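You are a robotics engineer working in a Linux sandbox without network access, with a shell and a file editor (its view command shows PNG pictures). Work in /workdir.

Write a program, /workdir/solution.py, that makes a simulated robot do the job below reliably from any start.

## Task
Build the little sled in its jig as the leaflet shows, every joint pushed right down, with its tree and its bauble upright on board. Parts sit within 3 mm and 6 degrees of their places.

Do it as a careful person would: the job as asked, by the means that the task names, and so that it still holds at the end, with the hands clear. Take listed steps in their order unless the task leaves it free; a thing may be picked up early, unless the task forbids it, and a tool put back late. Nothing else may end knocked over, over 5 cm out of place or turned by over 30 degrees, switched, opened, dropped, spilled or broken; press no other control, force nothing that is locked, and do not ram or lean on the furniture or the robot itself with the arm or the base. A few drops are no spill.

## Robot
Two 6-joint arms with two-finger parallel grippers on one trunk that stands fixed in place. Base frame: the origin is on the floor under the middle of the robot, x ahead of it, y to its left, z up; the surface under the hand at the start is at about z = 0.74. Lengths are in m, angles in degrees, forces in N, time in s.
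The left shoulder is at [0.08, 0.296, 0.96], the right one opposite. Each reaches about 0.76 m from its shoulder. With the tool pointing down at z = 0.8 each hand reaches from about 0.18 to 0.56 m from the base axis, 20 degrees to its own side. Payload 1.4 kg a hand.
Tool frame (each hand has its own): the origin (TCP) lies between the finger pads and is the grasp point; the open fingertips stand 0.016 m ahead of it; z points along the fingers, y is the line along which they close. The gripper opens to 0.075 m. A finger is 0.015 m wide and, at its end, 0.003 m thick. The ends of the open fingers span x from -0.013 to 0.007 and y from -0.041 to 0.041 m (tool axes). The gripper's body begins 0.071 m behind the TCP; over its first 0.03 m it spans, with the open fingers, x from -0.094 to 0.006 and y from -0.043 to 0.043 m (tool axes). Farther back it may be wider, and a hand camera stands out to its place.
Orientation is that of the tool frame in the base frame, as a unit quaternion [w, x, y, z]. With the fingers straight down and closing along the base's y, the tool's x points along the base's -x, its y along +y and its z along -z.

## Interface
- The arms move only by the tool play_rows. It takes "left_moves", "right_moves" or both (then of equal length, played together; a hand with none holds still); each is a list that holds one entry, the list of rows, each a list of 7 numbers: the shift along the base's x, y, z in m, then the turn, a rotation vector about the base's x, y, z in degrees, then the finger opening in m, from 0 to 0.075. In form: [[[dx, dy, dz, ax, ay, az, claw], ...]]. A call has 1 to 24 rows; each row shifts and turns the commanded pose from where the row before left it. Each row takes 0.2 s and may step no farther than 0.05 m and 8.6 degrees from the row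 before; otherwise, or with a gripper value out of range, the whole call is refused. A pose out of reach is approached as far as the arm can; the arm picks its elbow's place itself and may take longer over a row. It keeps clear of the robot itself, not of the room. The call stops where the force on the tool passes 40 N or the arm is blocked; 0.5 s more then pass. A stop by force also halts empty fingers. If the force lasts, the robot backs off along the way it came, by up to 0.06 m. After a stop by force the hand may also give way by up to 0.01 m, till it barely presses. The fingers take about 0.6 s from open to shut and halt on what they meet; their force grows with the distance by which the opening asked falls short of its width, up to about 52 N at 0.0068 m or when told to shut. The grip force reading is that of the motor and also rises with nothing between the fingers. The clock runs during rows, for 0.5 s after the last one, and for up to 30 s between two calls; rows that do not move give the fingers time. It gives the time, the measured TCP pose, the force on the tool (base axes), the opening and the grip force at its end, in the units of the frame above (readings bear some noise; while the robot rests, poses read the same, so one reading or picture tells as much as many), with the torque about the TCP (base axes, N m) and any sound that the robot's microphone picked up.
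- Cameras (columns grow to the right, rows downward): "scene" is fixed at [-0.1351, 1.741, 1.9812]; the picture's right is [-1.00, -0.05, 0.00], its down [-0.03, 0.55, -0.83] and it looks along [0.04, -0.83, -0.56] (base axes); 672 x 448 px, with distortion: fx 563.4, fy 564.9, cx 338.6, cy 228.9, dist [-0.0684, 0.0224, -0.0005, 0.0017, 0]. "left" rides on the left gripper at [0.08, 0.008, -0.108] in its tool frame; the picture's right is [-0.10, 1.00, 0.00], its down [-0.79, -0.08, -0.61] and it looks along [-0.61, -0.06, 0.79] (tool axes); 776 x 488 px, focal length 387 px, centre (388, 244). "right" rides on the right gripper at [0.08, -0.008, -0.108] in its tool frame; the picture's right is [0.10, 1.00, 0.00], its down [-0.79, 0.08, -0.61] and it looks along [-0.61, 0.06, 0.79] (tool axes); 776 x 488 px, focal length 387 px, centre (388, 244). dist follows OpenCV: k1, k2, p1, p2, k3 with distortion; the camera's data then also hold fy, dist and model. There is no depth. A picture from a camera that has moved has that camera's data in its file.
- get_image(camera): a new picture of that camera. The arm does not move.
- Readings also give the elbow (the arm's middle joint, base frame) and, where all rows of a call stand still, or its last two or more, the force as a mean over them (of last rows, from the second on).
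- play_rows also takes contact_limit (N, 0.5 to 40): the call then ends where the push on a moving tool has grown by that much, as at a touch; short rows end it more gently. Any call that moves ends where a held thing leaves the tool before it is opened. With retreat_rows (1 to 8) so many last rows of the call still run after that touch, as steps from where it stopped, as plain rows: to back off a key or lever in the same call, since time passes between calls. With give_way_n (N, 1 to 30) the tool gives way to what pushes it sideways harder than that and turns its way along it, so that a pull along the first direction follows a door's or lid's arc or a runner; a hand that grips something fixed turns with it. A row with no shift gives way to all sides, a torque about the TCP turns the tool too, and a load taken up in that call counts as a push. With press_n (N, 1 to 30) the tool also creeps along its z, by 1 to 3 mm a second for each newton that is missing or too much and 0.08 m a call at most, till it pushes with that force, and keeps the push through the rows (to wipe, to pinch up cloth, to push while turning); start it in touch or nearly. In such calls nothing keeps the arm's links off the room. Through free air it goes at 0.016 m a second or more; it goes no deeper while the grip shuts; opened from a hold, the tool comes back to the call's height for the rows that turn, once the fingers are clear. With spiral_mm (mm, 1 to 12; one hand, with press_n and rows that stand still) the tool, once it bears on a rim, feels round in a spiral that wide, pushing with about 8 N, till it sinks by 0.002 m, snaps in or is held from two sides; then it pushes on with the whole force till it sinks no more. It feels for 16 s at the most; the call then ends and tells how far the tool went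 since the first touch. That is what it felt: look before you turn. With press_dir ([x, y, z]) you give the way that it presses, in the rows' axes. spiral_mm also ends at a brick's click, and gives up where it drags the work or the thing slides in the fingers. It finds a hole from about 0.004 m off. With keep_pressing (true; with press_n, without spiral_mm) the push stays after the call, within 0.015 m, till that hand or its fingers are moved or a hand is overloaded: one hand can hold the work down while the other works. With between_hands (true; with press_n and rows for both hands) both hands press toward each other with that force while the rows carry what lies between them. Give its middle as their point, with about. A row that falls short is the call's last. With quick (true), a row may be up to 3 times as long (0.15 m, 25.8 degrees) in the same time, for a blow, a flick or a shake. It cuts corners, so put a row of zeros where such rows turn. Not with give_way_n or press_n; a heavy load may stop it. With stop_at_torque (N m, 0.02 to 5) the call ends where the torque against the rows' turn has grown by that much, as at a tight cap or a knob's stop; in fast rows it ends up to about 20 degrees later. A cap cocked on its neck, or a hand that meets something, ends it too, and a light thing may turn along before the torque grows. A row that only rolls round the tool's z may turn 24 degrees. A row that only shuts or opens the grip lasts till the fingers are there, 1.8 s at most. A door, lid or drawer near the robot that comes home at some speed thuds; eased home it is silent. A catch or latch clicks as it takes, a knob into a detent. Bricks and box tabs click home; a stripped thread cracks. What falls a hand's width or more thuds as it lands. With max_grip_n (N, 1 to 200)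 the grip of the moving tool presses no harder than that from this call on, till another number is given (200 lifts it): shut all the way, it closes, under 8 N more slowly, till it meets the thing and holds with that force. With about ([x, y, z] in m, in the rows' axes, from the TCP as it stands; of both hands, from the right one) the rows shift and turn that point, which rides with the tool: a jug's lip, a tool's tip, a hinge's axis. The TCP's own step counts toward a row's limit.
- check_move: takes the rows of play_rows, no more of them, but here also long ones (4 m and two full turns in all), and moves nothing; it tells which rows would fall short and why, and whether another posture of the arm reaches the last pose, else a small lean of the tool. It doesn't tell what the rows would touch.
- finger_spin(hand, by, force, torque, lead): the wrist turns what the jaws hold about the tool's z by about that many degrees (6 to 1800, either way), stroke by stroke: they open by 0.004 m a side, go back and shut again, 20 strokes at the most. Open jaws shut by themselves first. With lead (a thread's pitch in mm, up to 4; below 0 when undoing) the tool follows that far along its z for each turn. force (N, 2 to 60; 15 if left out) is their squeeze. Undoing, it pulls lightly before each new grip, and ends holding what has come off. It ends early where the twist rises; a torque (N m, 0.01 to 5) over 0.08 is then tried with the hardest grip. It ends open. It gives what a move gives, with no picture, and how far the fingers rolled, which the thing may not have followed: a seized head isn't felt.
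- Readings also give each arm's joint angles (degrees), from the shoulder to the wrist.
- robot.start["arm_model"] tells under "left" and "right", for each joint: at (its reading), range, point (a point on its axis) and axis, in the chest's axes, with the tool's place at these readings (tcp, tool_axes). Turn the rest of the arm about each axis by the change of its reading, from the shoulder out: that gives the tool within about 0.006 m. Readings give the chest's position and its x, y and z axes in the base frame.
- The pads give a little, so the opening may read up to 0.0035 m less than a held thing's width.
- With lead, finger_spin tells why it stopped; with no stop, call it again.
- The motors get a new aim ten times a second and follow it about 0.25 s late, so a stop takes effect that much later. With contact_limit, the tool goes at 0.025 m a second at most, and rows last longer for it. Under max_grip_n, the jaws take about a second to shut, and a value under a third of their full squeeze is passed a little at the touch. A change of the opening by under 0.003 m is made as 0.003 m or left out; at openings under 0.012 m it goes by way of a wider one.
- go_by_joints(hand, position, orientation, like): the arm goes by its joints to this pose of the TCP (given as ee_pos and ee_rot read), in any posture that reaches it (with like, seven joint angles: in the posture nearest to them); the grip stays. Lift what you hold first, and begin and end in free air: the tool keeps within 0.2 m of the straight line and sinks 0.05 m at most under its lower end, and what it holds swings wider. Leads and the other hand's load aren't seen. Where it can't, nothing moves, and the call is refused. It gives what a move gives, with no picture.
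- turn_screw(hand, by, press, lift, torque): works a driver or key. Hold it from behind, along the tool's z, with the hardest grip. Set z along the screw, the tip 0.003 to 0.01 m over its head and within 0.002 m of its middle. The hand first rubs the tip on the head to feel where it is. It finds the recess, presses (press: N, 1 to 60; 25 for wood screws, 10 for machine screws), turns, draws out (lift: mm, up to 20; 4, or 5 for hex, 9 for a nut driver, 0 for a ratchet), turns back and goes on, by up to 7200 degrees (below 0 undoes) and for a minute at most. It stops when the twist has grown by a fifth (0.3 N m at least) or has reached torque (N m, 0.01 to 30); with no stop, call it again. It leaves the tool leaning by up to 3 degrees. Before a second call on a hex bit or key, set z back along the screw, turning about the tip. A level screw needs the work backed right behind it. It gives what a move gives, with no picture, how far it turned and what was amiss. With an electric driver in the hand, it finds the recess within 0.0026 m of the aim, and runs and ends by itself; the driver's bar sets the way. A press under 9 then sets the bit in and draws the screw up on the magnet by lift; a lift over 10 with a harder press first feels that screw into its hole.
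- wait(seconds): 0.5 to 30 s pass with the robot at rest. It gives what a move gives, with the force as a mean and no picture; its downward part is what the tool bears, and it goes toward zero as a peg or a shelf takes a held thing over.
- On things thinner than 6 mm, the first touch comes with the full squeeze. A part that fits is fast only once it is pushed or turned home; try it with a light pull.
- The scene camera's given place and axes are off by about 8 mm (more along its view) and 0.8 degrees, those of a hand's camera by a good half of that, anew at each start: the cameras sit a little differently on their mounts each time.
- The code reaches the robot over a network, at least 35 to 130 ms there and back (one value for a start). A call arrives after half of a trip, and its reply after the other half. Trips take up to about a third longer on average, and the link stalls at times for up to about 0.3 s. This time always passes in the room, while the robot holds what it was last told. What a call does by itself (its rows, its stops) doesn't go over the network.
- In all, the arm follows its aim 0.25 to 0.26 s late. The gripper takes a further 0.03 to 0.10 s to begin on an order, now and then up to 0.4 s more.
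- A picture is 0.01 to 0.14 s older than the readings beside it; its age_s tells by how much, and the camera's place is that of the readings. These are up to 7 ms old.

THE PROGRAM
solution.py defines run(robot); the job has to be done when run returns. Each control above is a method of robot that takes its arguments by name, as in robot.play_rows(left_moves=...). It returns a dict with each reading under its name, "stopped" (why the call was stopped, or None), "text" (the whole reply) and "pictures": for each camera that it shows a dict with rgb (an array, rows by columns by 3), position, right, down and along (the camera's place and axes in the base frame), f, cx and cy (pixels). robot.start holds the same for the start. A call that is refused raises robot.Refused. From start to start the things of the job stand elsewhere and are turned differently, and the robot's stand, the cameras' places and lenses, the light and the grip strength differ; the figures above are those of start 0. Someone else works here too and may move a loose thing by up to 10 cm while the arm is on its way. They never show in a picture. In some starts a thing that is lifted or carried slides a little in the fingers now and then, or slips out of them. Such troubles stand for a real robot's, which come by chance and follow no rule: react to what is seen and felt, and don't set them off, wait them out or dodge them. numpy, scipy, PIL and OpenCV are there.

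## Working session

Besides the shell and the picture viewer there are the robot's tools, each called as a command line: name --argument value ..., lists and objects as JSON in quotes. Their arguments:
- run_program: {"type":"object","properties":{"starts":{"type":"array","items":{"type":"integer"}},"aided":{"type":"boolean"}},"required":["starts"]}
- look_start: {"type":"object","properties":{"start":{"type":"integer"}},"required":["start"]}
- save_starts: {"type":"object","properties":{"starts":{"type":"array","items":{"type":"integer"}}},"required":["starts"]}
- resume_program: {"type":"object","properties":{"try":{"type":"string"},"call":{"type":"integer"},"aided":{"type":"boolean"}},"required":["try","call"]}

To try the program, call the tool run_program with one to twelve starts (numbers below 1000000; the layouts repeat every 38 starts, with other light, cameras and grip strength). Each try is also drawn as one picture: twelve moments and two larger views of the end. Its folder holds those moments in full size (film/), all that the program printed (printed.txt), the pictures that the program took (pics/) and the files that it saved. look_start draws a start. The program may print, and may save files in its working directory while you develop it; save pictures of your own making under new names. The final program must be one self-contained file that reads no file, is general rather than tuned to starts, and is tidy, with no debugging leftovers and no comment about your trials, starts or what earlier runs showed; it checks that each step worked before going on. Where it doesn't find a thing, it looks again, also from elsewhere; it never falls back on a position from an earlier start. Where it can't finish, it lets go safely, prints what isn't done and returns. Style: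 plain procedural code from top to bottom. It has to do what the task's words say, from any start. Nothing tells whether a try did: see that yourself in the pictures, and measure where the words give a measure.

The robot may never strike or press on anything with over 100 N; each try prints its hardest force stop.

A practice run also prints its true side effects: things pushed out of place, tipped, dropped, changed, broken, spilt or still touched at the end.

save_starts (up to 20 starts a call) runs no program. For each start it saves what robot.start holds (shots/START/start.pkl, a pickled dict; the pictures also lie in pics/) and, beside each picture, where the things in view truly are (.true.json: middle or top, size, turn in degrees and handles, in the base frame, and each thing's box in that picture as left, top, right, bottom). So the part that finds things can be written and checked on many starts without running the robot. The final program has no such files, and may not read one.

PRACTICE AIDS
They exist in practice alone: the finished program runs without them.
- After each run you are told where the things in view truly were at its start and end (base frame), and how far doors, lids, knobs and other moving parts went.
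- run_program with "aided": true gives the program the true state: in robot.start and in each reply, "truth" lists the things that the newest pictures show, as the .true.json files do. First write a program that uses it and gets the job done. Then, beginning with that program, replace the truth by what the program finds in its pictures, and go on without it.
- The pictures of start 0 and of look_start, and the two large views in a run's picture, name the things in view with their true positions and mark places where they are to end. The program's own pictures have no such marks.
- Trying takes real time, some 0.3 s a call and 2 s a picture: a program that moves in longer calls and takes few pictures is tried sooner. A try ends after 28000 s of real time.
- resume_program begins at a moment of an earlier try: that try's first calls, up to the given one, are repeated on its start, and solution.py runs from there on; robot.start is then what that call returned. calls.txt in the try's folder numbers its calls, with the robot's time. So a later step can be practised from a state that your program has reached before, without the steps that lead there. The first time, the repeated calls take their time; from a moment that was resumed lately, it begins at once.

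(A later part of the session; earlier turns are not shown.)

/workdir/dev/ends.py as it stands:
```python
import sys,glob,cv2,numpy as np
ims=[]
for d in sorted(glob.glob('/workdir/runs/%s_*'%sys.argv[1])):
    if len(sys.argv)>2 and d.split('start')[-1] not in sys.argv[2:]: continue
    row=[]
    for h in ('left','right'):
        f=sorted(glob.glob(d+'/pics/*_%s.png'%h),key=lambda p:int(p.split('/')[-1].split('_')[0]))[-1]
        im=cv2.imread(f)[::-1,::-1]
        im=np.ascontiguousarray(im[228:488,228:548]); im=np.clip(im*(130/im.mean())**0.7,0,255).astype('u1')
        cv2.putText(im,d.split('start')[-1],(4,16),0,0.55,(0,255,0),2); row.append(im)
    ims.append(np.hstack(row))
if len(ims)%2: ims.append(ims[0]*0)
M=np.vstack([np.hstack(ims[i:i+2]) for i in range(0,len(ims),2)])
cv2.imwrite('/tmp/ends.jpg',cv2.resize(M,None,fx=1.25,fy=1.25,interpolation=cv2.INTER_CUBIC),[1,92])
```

run_program --starts '[2014,2015,2016,2017,2018,2019,2020,2021]'

```text
start 2014: the program ran to its end; ended at 1066 s after 902 calls; force stops 0; side effects: none; picture: runs/088_start2014/film.png
truly, at the start (base frame, m): sled runner middle [0.454, 0.29, 0.778], turned -87.0 degrees; sled runner middle [0.457, 0.245, 0.778], turned -87.0 degrees; cross bearer middle [0.328, 0.129, 0.756], turned -152.0 degrees; cross bearer middle [0.649, 0.284, 0.756], turned 66.0 degrees; backrest middle [0.524, 0.376, 0.784], turned -87.0 degrees; narrow slat middle [0.444, -0.049, 0.756], turned -96.0 degrees; narrow slat middle [0.431, -0.169, 0.756], turned -96.0 degrees; wide slat middle [0.438, -0.109, 0.756], turned -96.0 degrees; tow bar middle [0.672, -0.061, 0.748], turned -69.0 degrees; small bauble middle [0.634, -0.077, 0.772], turned 40.0 degrees; mini yarn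 tree middle [0.567, -0.213, 0.75], turned 5.0 degrees; green mailer left front ear middle [0.355, -0.413, 0.741], turned to -0.0 degrees (shut 90.0, open 0.0); green mailer front wall middle [0.353, -0.53, 0.741], turned to -0.0 degrees (shut 90.0, open 0.0); green mailer left outer wall middle [0.425, -0.395, 0.741], turned to -0.0 degrees (shut 90.0, open 0.0); green mailer left wall top middle [0.425, -0.36, 0.741], turned to -0.0 degrees (shut 90.0, open 0.0); green mailer middle [0.425, -0.53, 0.741], turned -90.0 degrees
truly, at the end (base frame, m): sled runner middle [0.507, 0.17, 0.782], turned -90.0 degrees; sled runner middle [0.507, 0.09, 0.782], turned -90.0 degrees; cross bearer middle [0.467, 0.13, 0.794], turned 90.0 degrees; cross bearer middle [0.572, 0.13, 0.794], turned -90.0 degrees; backrest middle [0.609, 0.13, 0.818], turned -90.0 degrees; narrow slat middle [0.52, 0.088, 0.803], turned -90.0 degrees; narrow slat middle [0.52, 0.172, 0.804], turned -90.0 degrees; wide slat middle [0.52, 0.13, 0.803], turned -90.0 degrees; tow bar middle [0.404, 0.13, 0.804], turned -90.0 degrees; small bauble middle [0.54, 0.13, 0.835], turned 30.0 degrees; mini yarn tree middle [0.492, 0.13, 0.834], turned 97.0 degrees; green mailer left front ear middle [0.355, -0.413, 0.741], turned to -0.0 degrees (shut 90.0, open 0.0); green mailer front wall middle [0.353, -0.53, 0.741], turned to -0.0 degrees (shut 90.0, open 0.0); green mailer left outer wall middle [0.425, -0.395, 0.741], turned to -0.0 degrees (shut 90.0, open 0.0); green mailer left wall top middle [0.425, -0.36, 0.741], turned to -0.0 degrees (shut 90.0, open 0.0); green mailer left inner wall middle [0.425, -0.326, 0.741], turned to -0.0 degrees (shut 90.0, open 0.0)
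truly, parts that move: green mailer left front ear turns from 90 (shut) to 0 (open) degrees: -0 at the start, -0 to -0 on the way, -0 at the end; green mailer front wall turns from 90 (shut) to 0 (open) degrees: -0 at the start, -0 to -0 on the way, -0 at the end; green mailer left outer wall turns from 90 (shut) to 0 (open) degrees: -0 at the start, -0 to -0 on the way, -0 at the end; green mailer left wall top turns from 90 (shut) to 0 (open) degrees: -0 at the start, -0 to -0 on the way, -0 at the end; green mailer left inner wall turns from 90 (shut) to 0 (open) degrees: -0 at the start, -0 to -0 on the way, -0 at the end; green mailer left back ear turns from 90 (shut) to 0 (open) degrees: 0 at the start, 0 to 0 on the way, 0 at the end; green mailer left lid wing turns from 90 (shut) to 0 (open) degrees: 0 at the start, 0 to 0 on the way, 0 at the end

start 2015: the program ran to its end; ended at 821 s after 734 calls; force stops 0; side effects: none; picture: runs/088_start2015/film.png
truly, at the start (base frame, m): sled runner middle [0.353, 0.245, 0.778], turned -85.0 degrees; sled runner middle [0.357, 0.201, 0.778], turned -85.0 degrees; cross bearer middle [0.539, 0.221, 0.756], turned -65.0 degrees; cross bearer middle [0.23, 0.1, 0.756], turned 26.0 degrees; backrest middle [0.421, 0.334, 0.784], turned -85.0 degrees; narrow slat middle [0.31, -0.069, 0.756], turned -76.0 degrees; narrow slat middle [0.339, -0.185, 0.756], turned -76.0 degrees; wide slat middle [0.325, -0.127, 0.756], turned -76.0 degrees; tow bar middle [0.575, -0.181, 0.748], turned -63.0 degrees; small bauble middle [0.587, -0.064, 0.772], turned 120.0 degrees; mini yarn tree middle [0.476, -0.264, 0.75], turned 160.0 degrees; slat rest middle [0.325, -0.127, 0.746], turned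 -76.0 degrees; ornament rack middle [0.477, -0.136, 0.748], turned -91.0 degrees; clear dome middle [0.337, 0.58, 0.777], turned -90.0 degrees; green mailer left inner wall middle [0.325, -0.376, 0.741], turned to -0.0 degrees (shut 90.0, open 0.0); name board middle [0.487, 0.54, 0.763], turned -90.0 degrees
truly, at the end (base frame, m): sled runner middle [0.407, 0.12, 0.782], turned -90.0 degrees; sled runner middle [0.407, 0.04, 0.782], turned -90.0 degrees; cross bearer middle [0.472, 0.08, 0.794], turned -90.0 degrees; cross bearer middle [0.367, 0.08, 0.794], turned 90.0 degrees; backrest middle [0.51, 0.08, 0.818], turned -90.0 degrees; narrow slat middle [0.42, 0.038, 0.803], turned -90.0 degrees; narrow slat middle [0.42, 0.122, 0.803], turned -90.0 degrees; wide slat middle [0.42, 0.08, 0.803], turned -90.0 degrees; tow bar middle [0.305, 0.08, 0.804], turned -90.0 degrees; small bauble middle [0.439, 0.08, 0.835], turned 120.0 degrees; mini yarn tree middle [0.391, 0.08, 0.834], turned -15.0 degrees; green mailer left wall top middle [0.325, -0.41, 0.741], turned to -0.0 degrees (shut 90.0, open 0.0); green mailer left outer wall middle [0.325, -0.445, 0.741], turned to -0.0 degrees (shut 90.0, open 0.0); green mailer left inner wall middle [0.325, -0.376, 0.741], turned to -0.0 degrees (shut 90.0, open 0.0); green mailer left front ear middle [0.255, -0.463, 0.741], turned to -0.0 degrees (shut 90.0, open 0.0); green mailer left back ear middle [0.395, -0.463, 0.741], turned to 0.0 degrees (shut 90.0, open 0.0)
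truly, parts that move: green mailer left inner wall turns from 90 (shut) to 0 (open) degrees: -0 at the start, -0 to -0 on the way, -0 at the end; green mailer left wall top turns from 90 (shut) to 0 (open) degrees: -0 at the start, -0 to -0 on the way, -0 at the end; green mailer left outer wall turns from 90 (shut) to 0 (open) degrees: -0 at the start, -0 to -0 on the way, -0 at the end; green mailer left front ear turns from 90 (shut) to 0 (open) degrees: -0 at the start, -0 to -0 on the way, -0 at the end; green mailer left back ear turns from 90 (shut) to 0 (open) degrees: 0 at the start, 0 to 0 on the way, 0 at the end; green mailer left lid wing turns from 90 (shut) to 0 (open) degrees: 0 at the start, 0 to 0 on the way, 0 at the end

start 2016: the program ran to its end; ended at 871 s after 703 calls; force stops 0; side effects: none; picture: runs/088_start2016/film.png
truly, at the start (base frame, m): sled runner middle [0.418, 0.279, 0.778], turned -89.0 degrees; sled runner middle [0.419, 0.234, 0.778], turned -89.0 degrees; cross bearer middle [0.263, 0.197, 0.756], turned -107.0 degrees; cross bearer middle [0.412, 0.361, 0.76], turned -89.0 degrees; backrest middle [0.492, 0.362, 0.784], turned -89.0 degrees; narrow slat middle [0.338, -0.03, 0.756], turned -98.0 degrees; narrow slat middle [0.322, -0.149, 0.756], turned -98.0 degrees; wide slat middle [0.33, -0.09, 0.756], turned -98.0 degrees; tow bar middle [0.597, 0.296, 0.748], turned -85.0 degrees; small bauble middle [0.55, -0.118, 0.772], turned 165.0 degrees; mini yarn tree middle [0.48, -0.195, 0.777], turned 122.0 degrees; slat rest middle [0.33, -0.09, 0.746], turned -98.0 degrees; clear dome middle [0.387, 0.63, 0.777], turned -90.0 degrees; ornament rack middle [0.506, -0.027, 0.748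], turned -71.0 degrees; name board middle [0.537, 0.59, 0.763], turned -90.0 degrees; snow base middle [0.458, 0.805, 0.783], turned -90.0 degrees
truly, at the end (base frame, m): sled runner middle [0.457, 0.17, 0.782], turned -90.0 degrees; sled runner middle [0.457, 0.09, 0.782], turned -90.0 degrees; cross bearer middle [0.417, 0.13, 0.794], turned -90.0 degrees; cross bearer middle [0.522, 0.13, 0.794], turned -90.0 degrees; backrest middle [0.559, 0.13, 0.818], turned -90.0 degrees; narrow slat middle [0.47, 0.088, 0.804], turned -90.0 degrees; narrow slat middle [0.469, 0.172, 0.805], turned -90.0 degrees; wide slat middle [0.47, 0.13, 0.803], turned -90.0 degrees; tow bar middle [0.354, 0.131, 0.806], turned -90.0 degrees; small bauble middle [0.49, 0.13, 0.835], turned -135.0 degrees; mini yarn tree middle [0.442, 0.13, 0.834], turned 106.0 degrees; green mailer left front ear middle [0.305, -0.413, 0.741], turned to -0.0 degrees (shut 90.0, open 0.0); green mailer left outer wall middle [0.375, -0.395, 0.741], turned to -0.0 degrees (shut 90.0, open 0.0); green mailer left wall top middle [0.375, -0.36, 0.741], turned to -0.0 degrees (shut 90.0, open 0.0); green mailer front wall middle [0.303, -0.53, 0.741], turned to -0.0 degrees (shut 90.0, open 0.0); green mailer left inner wall middle [0.375, -0.326, 0.741], turned to -0.0 degrees (shut 90.0, open 0.0)
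truly, parts that move: green mailer left front ear turns from 90 (shut) to 0 (open) degrees: -0 at the start, -0 to -0 on the way, -0 at the end; green mailer left outer wall turns from 90 (shut) to 0 (open) degrees: -0 at the start, -0 to -0 on the way, -0 at the end; green mailer left wall top turns from 90 (shut) to 0 (open) degrees: -0 at the start, -0 to -0 on the way, -0 at the end; green mailer front wall turns from 90 (shut) to 0 (open) degrees: -0 at the start, -0 to -0 on the way, -0 at the end; green mailer left inner wall turns from 90 (shut) to 0 (open) degrees: -0 at the start, -0 to -0 on the way, -0 at the end; green mailer left back ear turns from 90 (shut) to 0 (open) degrees: 0 at the start, 0 to 0 on the way, 0 at the end; green mailer left lid wing turns from 90 (shut) to 0 (open) degrees: 0 at the start, 0 to 0 on the way, 0 at the end

start 2017: the program ran to its end; ended at 1883 s after 1578 calls; force stops 0; side effects: none; picture: runs/088_start2017/film.png
truly, at the start (base frame, m): sled runner middle [0.459, 0.228, 0.778], turned -94.0 degrees; sled runner middle [0.456, 0.183, 0.778], turned -94.0 degrees; cross bearer middle [0.313, 0.247, 0.756], turned 91.0 degrees; cross bearer middle [0.46, 0.31, 0.76], turned -94.0 degrees; backrest middle [0.539, 0.305, 0.784], turned -94.0 degrees; narrow slat middle [0.393, -0.106, 0.756], turned -103.0 degrees; narrow slat middle [0.366, -0.223, 0.756], turned -103.0 degrees; wide slat middle [0.379, -0.165, 0.756], turned -103.0 degrees; tow bar middle [0.58, -0.176, 0.748], turned 94.0 degrees; small bauble middle [0.635, -0.161, 0.772], turned 156.0 degrees; mini yarn tree middle [0.583, -0.274, 0.777], turned 8.0 degrees; green mailer left front ear middle [0.305, -0.463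, 0.741], turned to -0.0 degrees (shut 90.0, open 0.0); green mailer left outer wall middle [0.375, -0.445, 0.741], turned to -0.0 degrees (shut 90.0, open 0.0); green mailer left wall top middle [0.375, -0.41, 0.741], turned to -0.0 degrees (shut 90.0, open 0.0); green mailer left inner wall middle [0.375, -0.376, 0.741], turned to -0.0 degrees (shut 90.0, open 0.0); green mailer front wall middle [0.303, -0.58, 0.741], turned to -0.0 degrees (shut 90.0, open 0.0)
truly, at the end (base frame, m): sled runner middle [0.457, 0.121, 0.782], turned -90.0 degrees; sled runner middle [0.457, 0.041, 0.782], turned -90.0 degrees; cross bearer middle [0.417, 0.081, 0.795], turned 90.0 degrees; cross bearer middle [0.522, 0.081, 0.794], turned -90.0 degrees; backrest middle [0.558, 0.081, 0.819], turned -90.0 degrees; narrow slat middle [0.47, 0.039, 0.804], turned -90.0 degrees; narrow slat middle [0.47, 0.123, 0.804], turned -90.0 degrees; wide slat middle [0.47, 0.081, 0.804], turned -90.0 degrees; tow bar middle [0.354, 0.081, 0.805], turned 90.0 degrees; small bauble middle [0.49, 0.082, 0.836], turned 165.0 degrees; mini yarn tree middle [0.442, 0.081, 0.835], turned -170.0 degrees; green mailer left front ear middle [0.305, -0.463, 0.741], turned to -0.0 degrees (shut 90.0, open 0.0); green mailer left wall top middle [0.375, -0.41, 0.741], turned to -0.0 degrees (shut 90.0, open 0.0); green mailer left outer wall middle [0.375, -0.445, 0.741], turned to -0.0 degrees (shut 90.0, open 0.0); green mailer left inner wall middle [0.375, -0.376, 0.741], turned to -0.0 degrees (shut 90.0, open 0.0); clear dome middle [0.387, 0.58, 0.777], turned -90.0 degrees
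truly, parts that move: green mailer left front ear turns from 90 (shut) to 0 (open) degrees: -0 at the start, -0 to -0 on the way, -0 at the end; green mailer left outer wall turns from 90 (shut) to 0 (open) degrees: -0 at the start, -0 to -0 on the way, -0 at the end; green mailer left wall top turns from 90 (shut) to 0 (open) degrees: -0 at the start, -0 to -0 on the way, -0 at the end; green mailer left inner wall turns from 90 (shut) to 0 (open) degrees: -0 at the start, -0 to -0 on the way, -0 at the end; green mailer front wall turns from 90 (shut) to 0 (open) degrees: -0 at the start, -0 to -0 on the way, -0 at the end; green mailer left back ear turns from 90 (shut) to 0 (open) degrees: 0 at the start, 0 to 0 on the way, 0 at the end; green mailer left lid wing turns from 90 (shut) to 0 (open) degrees: 0 at the start, 0 to 0 on the way, 0 at the end; green mailer tuck flap turns from 90 (shut) to 0 (open) degrees: -0 at the start, -0 to -0 on the way, -0 at the end

start 2018: the program ran to its end; ended at 1096 s after 909 calls; force stops 0; side effects: none; picture: runs/088_start2018/film.png
truly, at the start (base frame, m): sled runner middle [0.488, 0.242, 0.778], turned -82.0 degrees; sled runner middle [0.494, 0.198, 0.778], turned -82.0 degrees; cross bearer middle [0.465, 0.417, 0.756], turned -147.0 degrees; cross bearer middle [0.668, 0.224, 0.756], turned -82.0 degrees; backrest middle [0.552, 0.334, 0.784], turned -82.0 degrees; narrow slat middle [0.397, -0.031, 0.756], turned -86.0 degrees; narrow slat middle [0.405, -0.151, 0.756], turned -86.0 degrees; wide slat middle [0.401, -0.091, 0.756], turned -86.0 degrees; tow bar middle [0.679, -0.219, 0.748], turned -89.0 degrees; small bauble middle [0.66, -0.141, 0.772], turned 2.0 degrees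; mini yarn tree middle [0.601, -0.261, 0.75], turned 8.0 degrees; green mailer left front ear middle [0.355, -0.463, 0.741], turned to -0.0 degrees (shut 90.0, open 0.0); green mailer left outer wall middle [0.425, -0.445, 0.741], turned to -0.0 degrees (shut 90.0, open 0.0); green mailer left wall top middle [0.425, -0.41, 0.741], turned to -0.0 degrees (shut 90.0, open 0.0); green mailer left inner wall middle [0.425, -0.376, 0.741], turned to -0.0 degrees (shut 90.0, open 0.0); green mailer front wall middle [0.353, -0.58, 0.741], turned to -0.0 degrees (shut 90.0, open 0.0)
truly, at the end (base frame, m): sled runner middle [0.506, 0.12, 0.782], turned -90.0 degrees; sled runner middle [0.506, 0.041, 0.782], turned -90.0 degrees; cross bearer middle [0.467, 0.08, 0.794], turned 90.0 degrees; cross bearer middle [0.572, 0.08, 0.794], turned -90.0 degrees; backrest middle [0.608, 0.08, 0.818], turned -90.0 degrees; narrow slat middle [0.519, 0.038, 0.804], turned -90.0 degrees; narrow slat middle [0.519, 0.122, 0.804], turned -90.0 degrees; wide slat middle [0.519, 0.08, 0.803], turned -90.0 degrees; tow bar middle [0.404, 0.08, 0.804], turned -90.0 degrees; small bauble middle [0.539, 0.08, 0.835], turned -48.0 degrees; mini yarn tree middle [0.491, 0.08, 0.834], turned 118.0 degrees; green mailer left front ear middle [0.355, -0.463, 0.741], turned to -0.0 degrees (shut 90.0, open 0.0); green mailer left wall top middle [0.425, -0.41, 0.741], turned to -0.0 degrees (shut 90.0, open 0.0); green mailer left outer wall middle [0.425, -0.445, 0.741], turned to -0.0 degrees (shut 90.0, open 0.0); green mailer left inner wall middle [0.425, -0.376, 0.741], turned to -0.0 degrees (shut 90.0, open 0.0); green mailer front wall middle [0.353, -0.58, 0.741], turned to -0.0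 degrees (shut 90.0, open 0.0)
truly, parts that move: green mailer left front ear turns from 90 (shut) to 0 (open) degrees: -0 at the start, -0 to -0 on the way, -0 at the end; green mailer left outer wall turns from 90 (shut) to 0 (open) degrees: -0 at the start, -0 to -0 on the way, -0 at the end; green mailer left wall top turns from 90 (shut) to 0 (open) degrees: -0 at the start, -0 to -0 on the way, -0 at the end; green mailer left inner wall turns from 90 (shut) to 0 (open) degrees: -0 at the start, -0 to -0 on the way, -0 at the end; green mailer front wall turns from 90 (shut) to 0 (open) degrees: -0 at the start, -0 to -0 on the way, -0 at the end; green mailer left back ear turns from 90 (shut) to 0 (open) degrees: 0 at the start, 0 to 0 on the way, 0 at the end; green mailer left lid wing turns from 90 (shut) to 0 (open) degrees: 0 at the start, 0 to 0 on the way, 0 at the end

start 2019: the program ran to its end; ended at 1156 s after 930 calls; force stops 0; side effects: none; picture: runs/088_start2019/film.png
truly, at the start (base frame, m): sled runner middle [0.518, 0.235, 0.778], turned -95.0 degrees; sled runner middle [0.514, 0.191, 0.778], turned -95.0 degrees; cross bearer middle [0.349, 0.226, 0.756], turned 99.0 degrees; cross bearer middle [0.521, 0.317, 0.76], turned -95.0 degrees; backrest middle [0.6, 0.31, 0.784], turned -95.0 degrees; narrow slat middle [0.366, -0.053, 0.756], turned -98.0 degrees; narrow slat middle [0.348, -0.172, 0.756], turned -98.0 degrees; wide slat middle [0.357, -0.112, 0.756], turned -98.0 degrees; tow bar middle [0.66, -0.25, 0.748], turned 180.0 degrees; small bauble middle [0.617, -0.108, 0.772], turned 11.0 degrees; mini yarn tree middle [0.418, -0.264, 0.777], turned -12.0 degrees; slat rest middle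 [0.357, -0.112, 0.746], turned -98.0 degrees; clear dome middle [0.387, 0.58, 0.777], turned -90.0 degrees; ornament rack middle [0.522, -0.12, 0.748], turned -90.0 degrees; green mailer left inner wall middle [0.375, -0.376, 0.741], turned to -0.0 degrees (shut 90.0, open 0.0); green mailer left wall top middle [0.375, -0.41, 0.741], turned to -0.0 degrees (shut 90.0, open 0.0)
truly, at the end (base frame, m): sled runner middle [0.457, 0.121, 0.782], turned -90.0 degrees; sled runner middle [0.457, 0.041, 0.782], turned -90.0 degrees; cross bearer middle [0.522, 0.081, 0.794], turned 90.0 degrees; cross bearer middle [0.417, 0.081, 0.794], turned 90.0 degrees; backrest middle [0.559, 0.081, 0.818], turned -90.0 degrees; narrow slat middle [0.47, 0.039, 0.803], turned -90.0 degrees; narrow slat middle [0.47, 0.122, 0.804], turned -90.0 degrees; wide slat middle [0.47, 0.081, 0.803], turned -90.0 degrees; tow bar middle [0.354, 0.08, 0.804], turned -90.0 degrees; small bauble middle [0.49, 0.081, 0.836], turned 11.0 degrees; mini yarn tree middle [0.441, 0.08, 0.834], turned 14.0 degrees; green mailer left front ear middle [0.305, -0.463, 0.741], turned to -0.0 degrees (shut 90.0, open 0.0); green mailer left wall top middle [0.375, -0.41, 0.741], turned to -0.0 degrees (shut 90.0, open 0.0); green mailer left outer wall middle [0.375, -0.445, 0.741], turned to -0.0 degrees (shut 90.0, open 0.0); green mailer left inner wall middle [0.375, -0.376, 0.741], turned to -0.0 degrees (shut 90.0, open 0.0); clear dome middle [0.387, 0.58, 0.777], turned -90.0 degrees
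truly, parts that move: green mailer left inner wall turns from 90 (shut) to 0 (open) degrees: -0 at the start, -0 to -0 on the way, -0 at the end; green mailer left wall top turns from 90 (shut) to 0 (open) degrees: -0 at the start, -0 to -0 on the way, -0 at the end; green mailer left front ear turns from 90 (shut) to 0 (open) degrees: -0 at the start, -0 to -0 on the way, -0 at the end; green mailer left outer wall turns from 90 (shut) to 0 (open) degrees: -0 at the start, -0 to -0 on the way, -0 at the end; green mailer left back ear turns from 90 (shut) to 0 (open) degrees: 0 at the start, 0 to 0 on the way, 0 at the end; green mailer left lid wing turns from 90 (shut) to 0 (open) degrees: 0 at the start, 0 to 0 on the way, 0 at the end

start 2020: the program ran to its end; ended at 868 s after 762 calls; force stops 0; side effects: none; picture: runs/088_start2020/film.png
truly, at the start (base frame, m): sled runner middle [0.355, 0.224, 0.778], turned -90.0 degrees; sled runner middle [0.355, 0.179, 0.778], turned -90.0 degrees; cross bearer middle [0.295, 0.065, 0.756], turned 144.0 degrees; cross bearer middle [0.35, 0.306, 0.76], turned -90.0 degrees; backrest middle [0.43, 0.307, 0.784], turned -90.0 degrees; narrow slat middle [0.337, -0.101, 0.756], turned -74.0 degrees; narrow slat middle [0.371, -0.217, 0.756], turned -74.0 degrees; wide slat middle [0.354, -0.159, 0.756], turned -74.0 degrees; tow bar middle [0.602, -0.213, 0.748], turned 82.0 degrees; small bauble middle [0.495, -0.079, 0.784], turned -88.0 degrees; mini yarn tree middle [0.581, -0.115, 0.777], turned -55.0 degrees; slat rest middle [0.354, -0.159, 0.746], turned -74.0 degrees; slotted rack middle [0.365, 0.265, 0.745], turned -90.0 degrees; ornament rack middle [0.497, -0.117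, 0.748], turned -88.0 degrees; green mailer left inner wall middle [0.375, -0.376, 0.741], turned to -0.0 degrees (shut 90.0, open 0.0); green mailer left wall top middle [0.375, -0.41, 0.741], turned to -0.0 degrees (shut 90.0, open 0.0)
truly, at the end (base frame, m): sled runner middle [0.457, 0.12, 0.782], turned -90.0 degrees; sled runner middle [0.456, 0.04, 0.782], turned -90.0 degrees; cross bearer middle [0.521, 0.08, 0.794], turned 90.0 degrees; cross bearer middle [0.417, 0.08, 0.794], turned 90.0 degrees; backrest middle [0.559, 0.08, 0.818], turned -90.0 degrees; narrow slat middle [0.469, 0.038, 0.804], turned -90.0 degrees; narrow slat middle [0.469, 0.122, 0.803], turned -90.0 degrees; wide slat middle [0.469, 0.08, 0.803], turned -90.0 degrees; tow bar middle [0.354, 0.08, 0.804], turned 90.0 degrees; small bauble middle [0.489, 0.08, 0.835], turned -68.0 degrees; mini yarn tree middle [0.441, 0.08, 0.834], turned -30.0 degrees; green mailer left front ear middle [0.305, -0.463, 0.741], turned to -0.0 degrees (shut 90.0, open 0.0); green mailer left wall top middle [0.375, -0.41, 0.741], turned to -0.0 degrees (shut 90.0, open 0.0); green mailer left outer wall middle [0.375, -0.445, 0.741], turned to -0.0 degrees (shut 90.0, open 0.0); green mailer left inner wall middle [0.375, -0.376, 0.741], turned to -0.0 degrees (shut 90.0, open 0.0); clear dome middle [0.387, 0.58, 0.777], turned -90.0 degrees
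truly, parts that move: green mailer left inner wall turns from 90 (shut) to 0 (open) degrees: -0 at the start, -0 to -0 on the way, -0 at the end; green mailer left wall top turns from 90 (shut) to 0 (open) degrees: -0 at the start, -0 to -0 on the way, -0 at the end; green mailer left outer wall turns from 90 (shut) to 0 (open) degrees: -0 at the start, -0 to -0 on the way, -0 at the end; green mailer left back ear turns from 90 (shut) to 0 (open) degrees: 0 at the start, 0 to 0 on the way, 0 at the end; green mailer left front ear turns from 90 (shut) to 0 (open) degrees: -0 at the start, -0 to -0 on the way, -0 at the end; green mailer left lid wing turns from 90 (shut) to 0 (open) degrees: 0 at the start, 0 to 0 on the way, 0 at the end

start 2021: the program ran to its end; ended at 1151 s after 985 calls; force stops 0; side effects: none; picture: runs/088_start2021/film.png
truly, at the start (base frame, m): sled runner middle [0.481, 0.287, 0.778], turned -81.0 degrees; sled runner middle [0.488, 0.243, 0.778], turned -81.0 degrees; cross bearer middle [0.394, 0.356, 0.76], turned -81.0 degrees; cross bearer middle [0.463, 0.367, 0.76], turned -81.0 degrees; backrest middle [0.542, 0.38, 0.784], turned -81.0 degrees; narrow slat middle [0.377, -0.026, 0.756], turned -80.0 degrees; narrow slat middle [0.398, -0.144, 0.756], turned -80.0 degrees; wide slat middle [0.388, -0.085, 0.756], turned -80.0 degrees; tow bar middle [0.672, 0.024, 0.748], turned 112.0 degrees; small bauble middle [0.641, -0.084, 0.772], turned 93.0 degrees; mini yarn tree middle [0.739, -0.14, 0.777], turned 12.0 degrees; green mailer left front ear middle [0.355, -0.413, 0.741], turned to -0.0 degrees (shut 90.0, open 0.0); green mailer left outer wall middle [0.425, -0.395, 0.741], turned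 to -0.0 degrees (shut 90.0, open 0.0); green mailer front wall middle [0.353, -0.53, 0.741], turned to -0.0 degrees (shut 90.0, open 0.0); green mailer left wall top middle [0.425, -0.36, 0.741], turned to -0.0 degrees (shut 90.0, open 0.0); green mailer left inner wall middle [0.425, -0.326, 0.741], turned to -0.0 degrees (shut 90.0, open 0.0)
truly, at the end (base frame, m): sled runner middle [0.507, 0.17, 0.782], turned -90.0 degrees; sled runner middle [0.507, 0.09, 0.782], turned -90.0 degrees; cross bearer middle [0.468, 0.13, 0.794], turned -90.0 degrees; cross bearer middle [0.573, 0.13, 0.794], turned 90.0 degrees; backrest middle [0.608, 0.129, 0.819], turned -90.0 degrees; narrow slat middle [0.52, 0.088, 0.803], turned -90.0 degrees; narrow slat middle [0.52, 0.172, 0.804], turned -90.0 degrees; wide slat middle [0.52, 0.13, 0.803], turned -90.0 degrees; tow bar middle [0.404, 0.13, 0.804], turned 90.0 degrees; small bauble middle [0.54, 0.13, 0.835], turned 114.0 degrees; mini yarn tree middle [0.493, 0.13, 0.834], turned 23.0 degrees; green mailer left front ear middle [0.355, -0.413, 0.741], turned to -0.0 degrees (shut 90.0, open 0.0); green mailer front wall middle [0.353, -0.53, 0.741], turned to -0.0 degrees (shut 90.0, open 0.0); green mailer left outer wall middle [0.425, -0.395, 0.741], turned to -0.0 degrees (shut 90.0, open 0.0); green mailer left wall top middle [0.425, -0.36, 0.741], turned to -0.0 degrees (shut 90.0, open 0.0); green mailer left inner wall middle [0.425, -0.326, 0.741], turned to -0.0 degrees (shut 90.0, open 0.0)
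truly, parts that move: green mailer left front ear turns from 90 (shut) to 0 (open) degrees: -0 at the start, -0 to -0 on the way, -0 at the end; green mailer left outer wall turns from 90 (shut) to 0 (open) degrees: -0 at the start, -0 to -0 on the way, -0 at the end; green mailer front wall turns from 90 (shut) to 0 (open) degrees: -0 at the start, -0 to -0 on the way, -0 at the end; green mailer left wall top turns from 90 (shut) to 0 (open) degrees: -0 at the start, -0 to -0 on the way, -0 at the end; green mailer left inner wall turns from 90 (shut) to 0 (open) degrees: -0 at the start, -0 to -0 on the way, -0 at the end; green mailer left back ear turns from 90 (shut) to 0 (open) degrees: 0 at the start, 0 to 0 on the way, 0 at the end; green mailer left lid wing turns from 90 (shut) to 0 (open) degrees: 0 at the start, 0 to 0 on the way, 0 at the end
```

```bash
cd /workdir && for d in runs/088_*; do echo "== $d"; grep -E "TROUBLE|FAULT|SEARCH|FIN|again|travel|missing \['" $d/notes.txt | cut -c1-130 | tr '\n' ';' | cut -c1-1500; echo; done
```

```text
== runs/088_start2014
800 FAULT [] ['narrow slat 1', 'narrow slat 2'];808 FAULT [] ['narrow slat 1', 'narrow slat 2'];808 narrow slat 1 again ('left', '2.9');902 FIN [] 2527;

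== runs/088_start2015
734 FIN [] 2158;

== runs/088_start2016
703 FIN [] 2157;

== runs/088_start2017
942 FAULT [] ['wide slat', 'narrow slat 1', 'narrow slat 2'];948 FAULT [] ['wide slat', 'narrow slat 1', 'narrow slat 2', 'backrest'];948 wide slat again ('left', '4.1');999 FAULT [] ['narrow slat 2', 'backrest'];999 narrow slat 2 again ('left', '1.6');1038 FAULT [] ['backrest'];1106 FAULT ['backrest'] [];1114 FAULT [] ['backrest'];1196 backrest again False;1202 FAULT [] ['narrow slat 1'];1202 narrow slat 1 again ('left', '1.8');1245 FAULT [] ['wide slat', 'narrow slat 2'];1267 TROUBLE badly held;1291 TROUBLE moved;1298 SEARCH [42.8 -107.6 13.2 -96.5 -50.8 68.4];1318 TROUBLE missed;1324 SEARCH [25.1 -4.8 -0.3 173.3 -35.5 32.9];1395 FAULT [] ['narrow slat 2'];1399 travel right no way;1399 travel right no way;1399 travel right no way;1401 FAULT [] ['narrow slat 2'];1401 narrow slat 2 again ('left', '1.8');1433 FAULT [] ['narrow slat 1'];1433 narrow slat 1 again ('left', '1.7');1470 FAULT [] ['narrow slat 2'];1527 FAULT [] ['narrow slat 2'];1527 narrow slat 2 again ('left', '38.8');1578 FIN [] 4179;

== runs/088_start2018
860 FAULT [] ['bauble'];909 FIN [] 2579;

== runs/088_start2019
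307 FAULT [] ['bearer 2'];313 FAULT [] ['bearer 2'];313 bearer 2 again ('left', '1.7');632 travel left no way;748 TROUBLE not in;751 TROUBLE badly held;775 TROUBLE moved;781 SEARCH [25.4 -12.2 15.4 100.2 10.9 12.6];930 FIN [] 2691;

== runs/088_start2020
762 FIN [] 2226;

== runs/088_start2021
658 FAULT [] ['narrow slat 2', 'narrow slat 1'];664 FAULT [] ['narrow slat 2', 'narrow slat 1'];664 narrow slat 2 again ('left', '2.1');889 FAULT [] ['narrow slat 2'];897 FAULT [] ['narrow slat 1', 'narrow slat 2'];897 narrow slat 1 again ('left', '1.9');985 FIN [] 2610;
```

```bash
cd /workdir && ls && python3 final.py && wc -l solution.py && python3 dev/ends.py 088
```

```text
build.py
dev
exp
final.py
final_v1.py
final_v2.py
pics
runs
shots
solution.py
src
src_v10
src_v11
src_v12
src_v13
src_v14
src_v15
src_v16
src_v17
src_v18
src_v19
src_v20
src_v21
src_v8
src_v9
start0
tab.py
tab2.py
2408 lines; undefined: [] unused: ['run']
2408 solution.py
```

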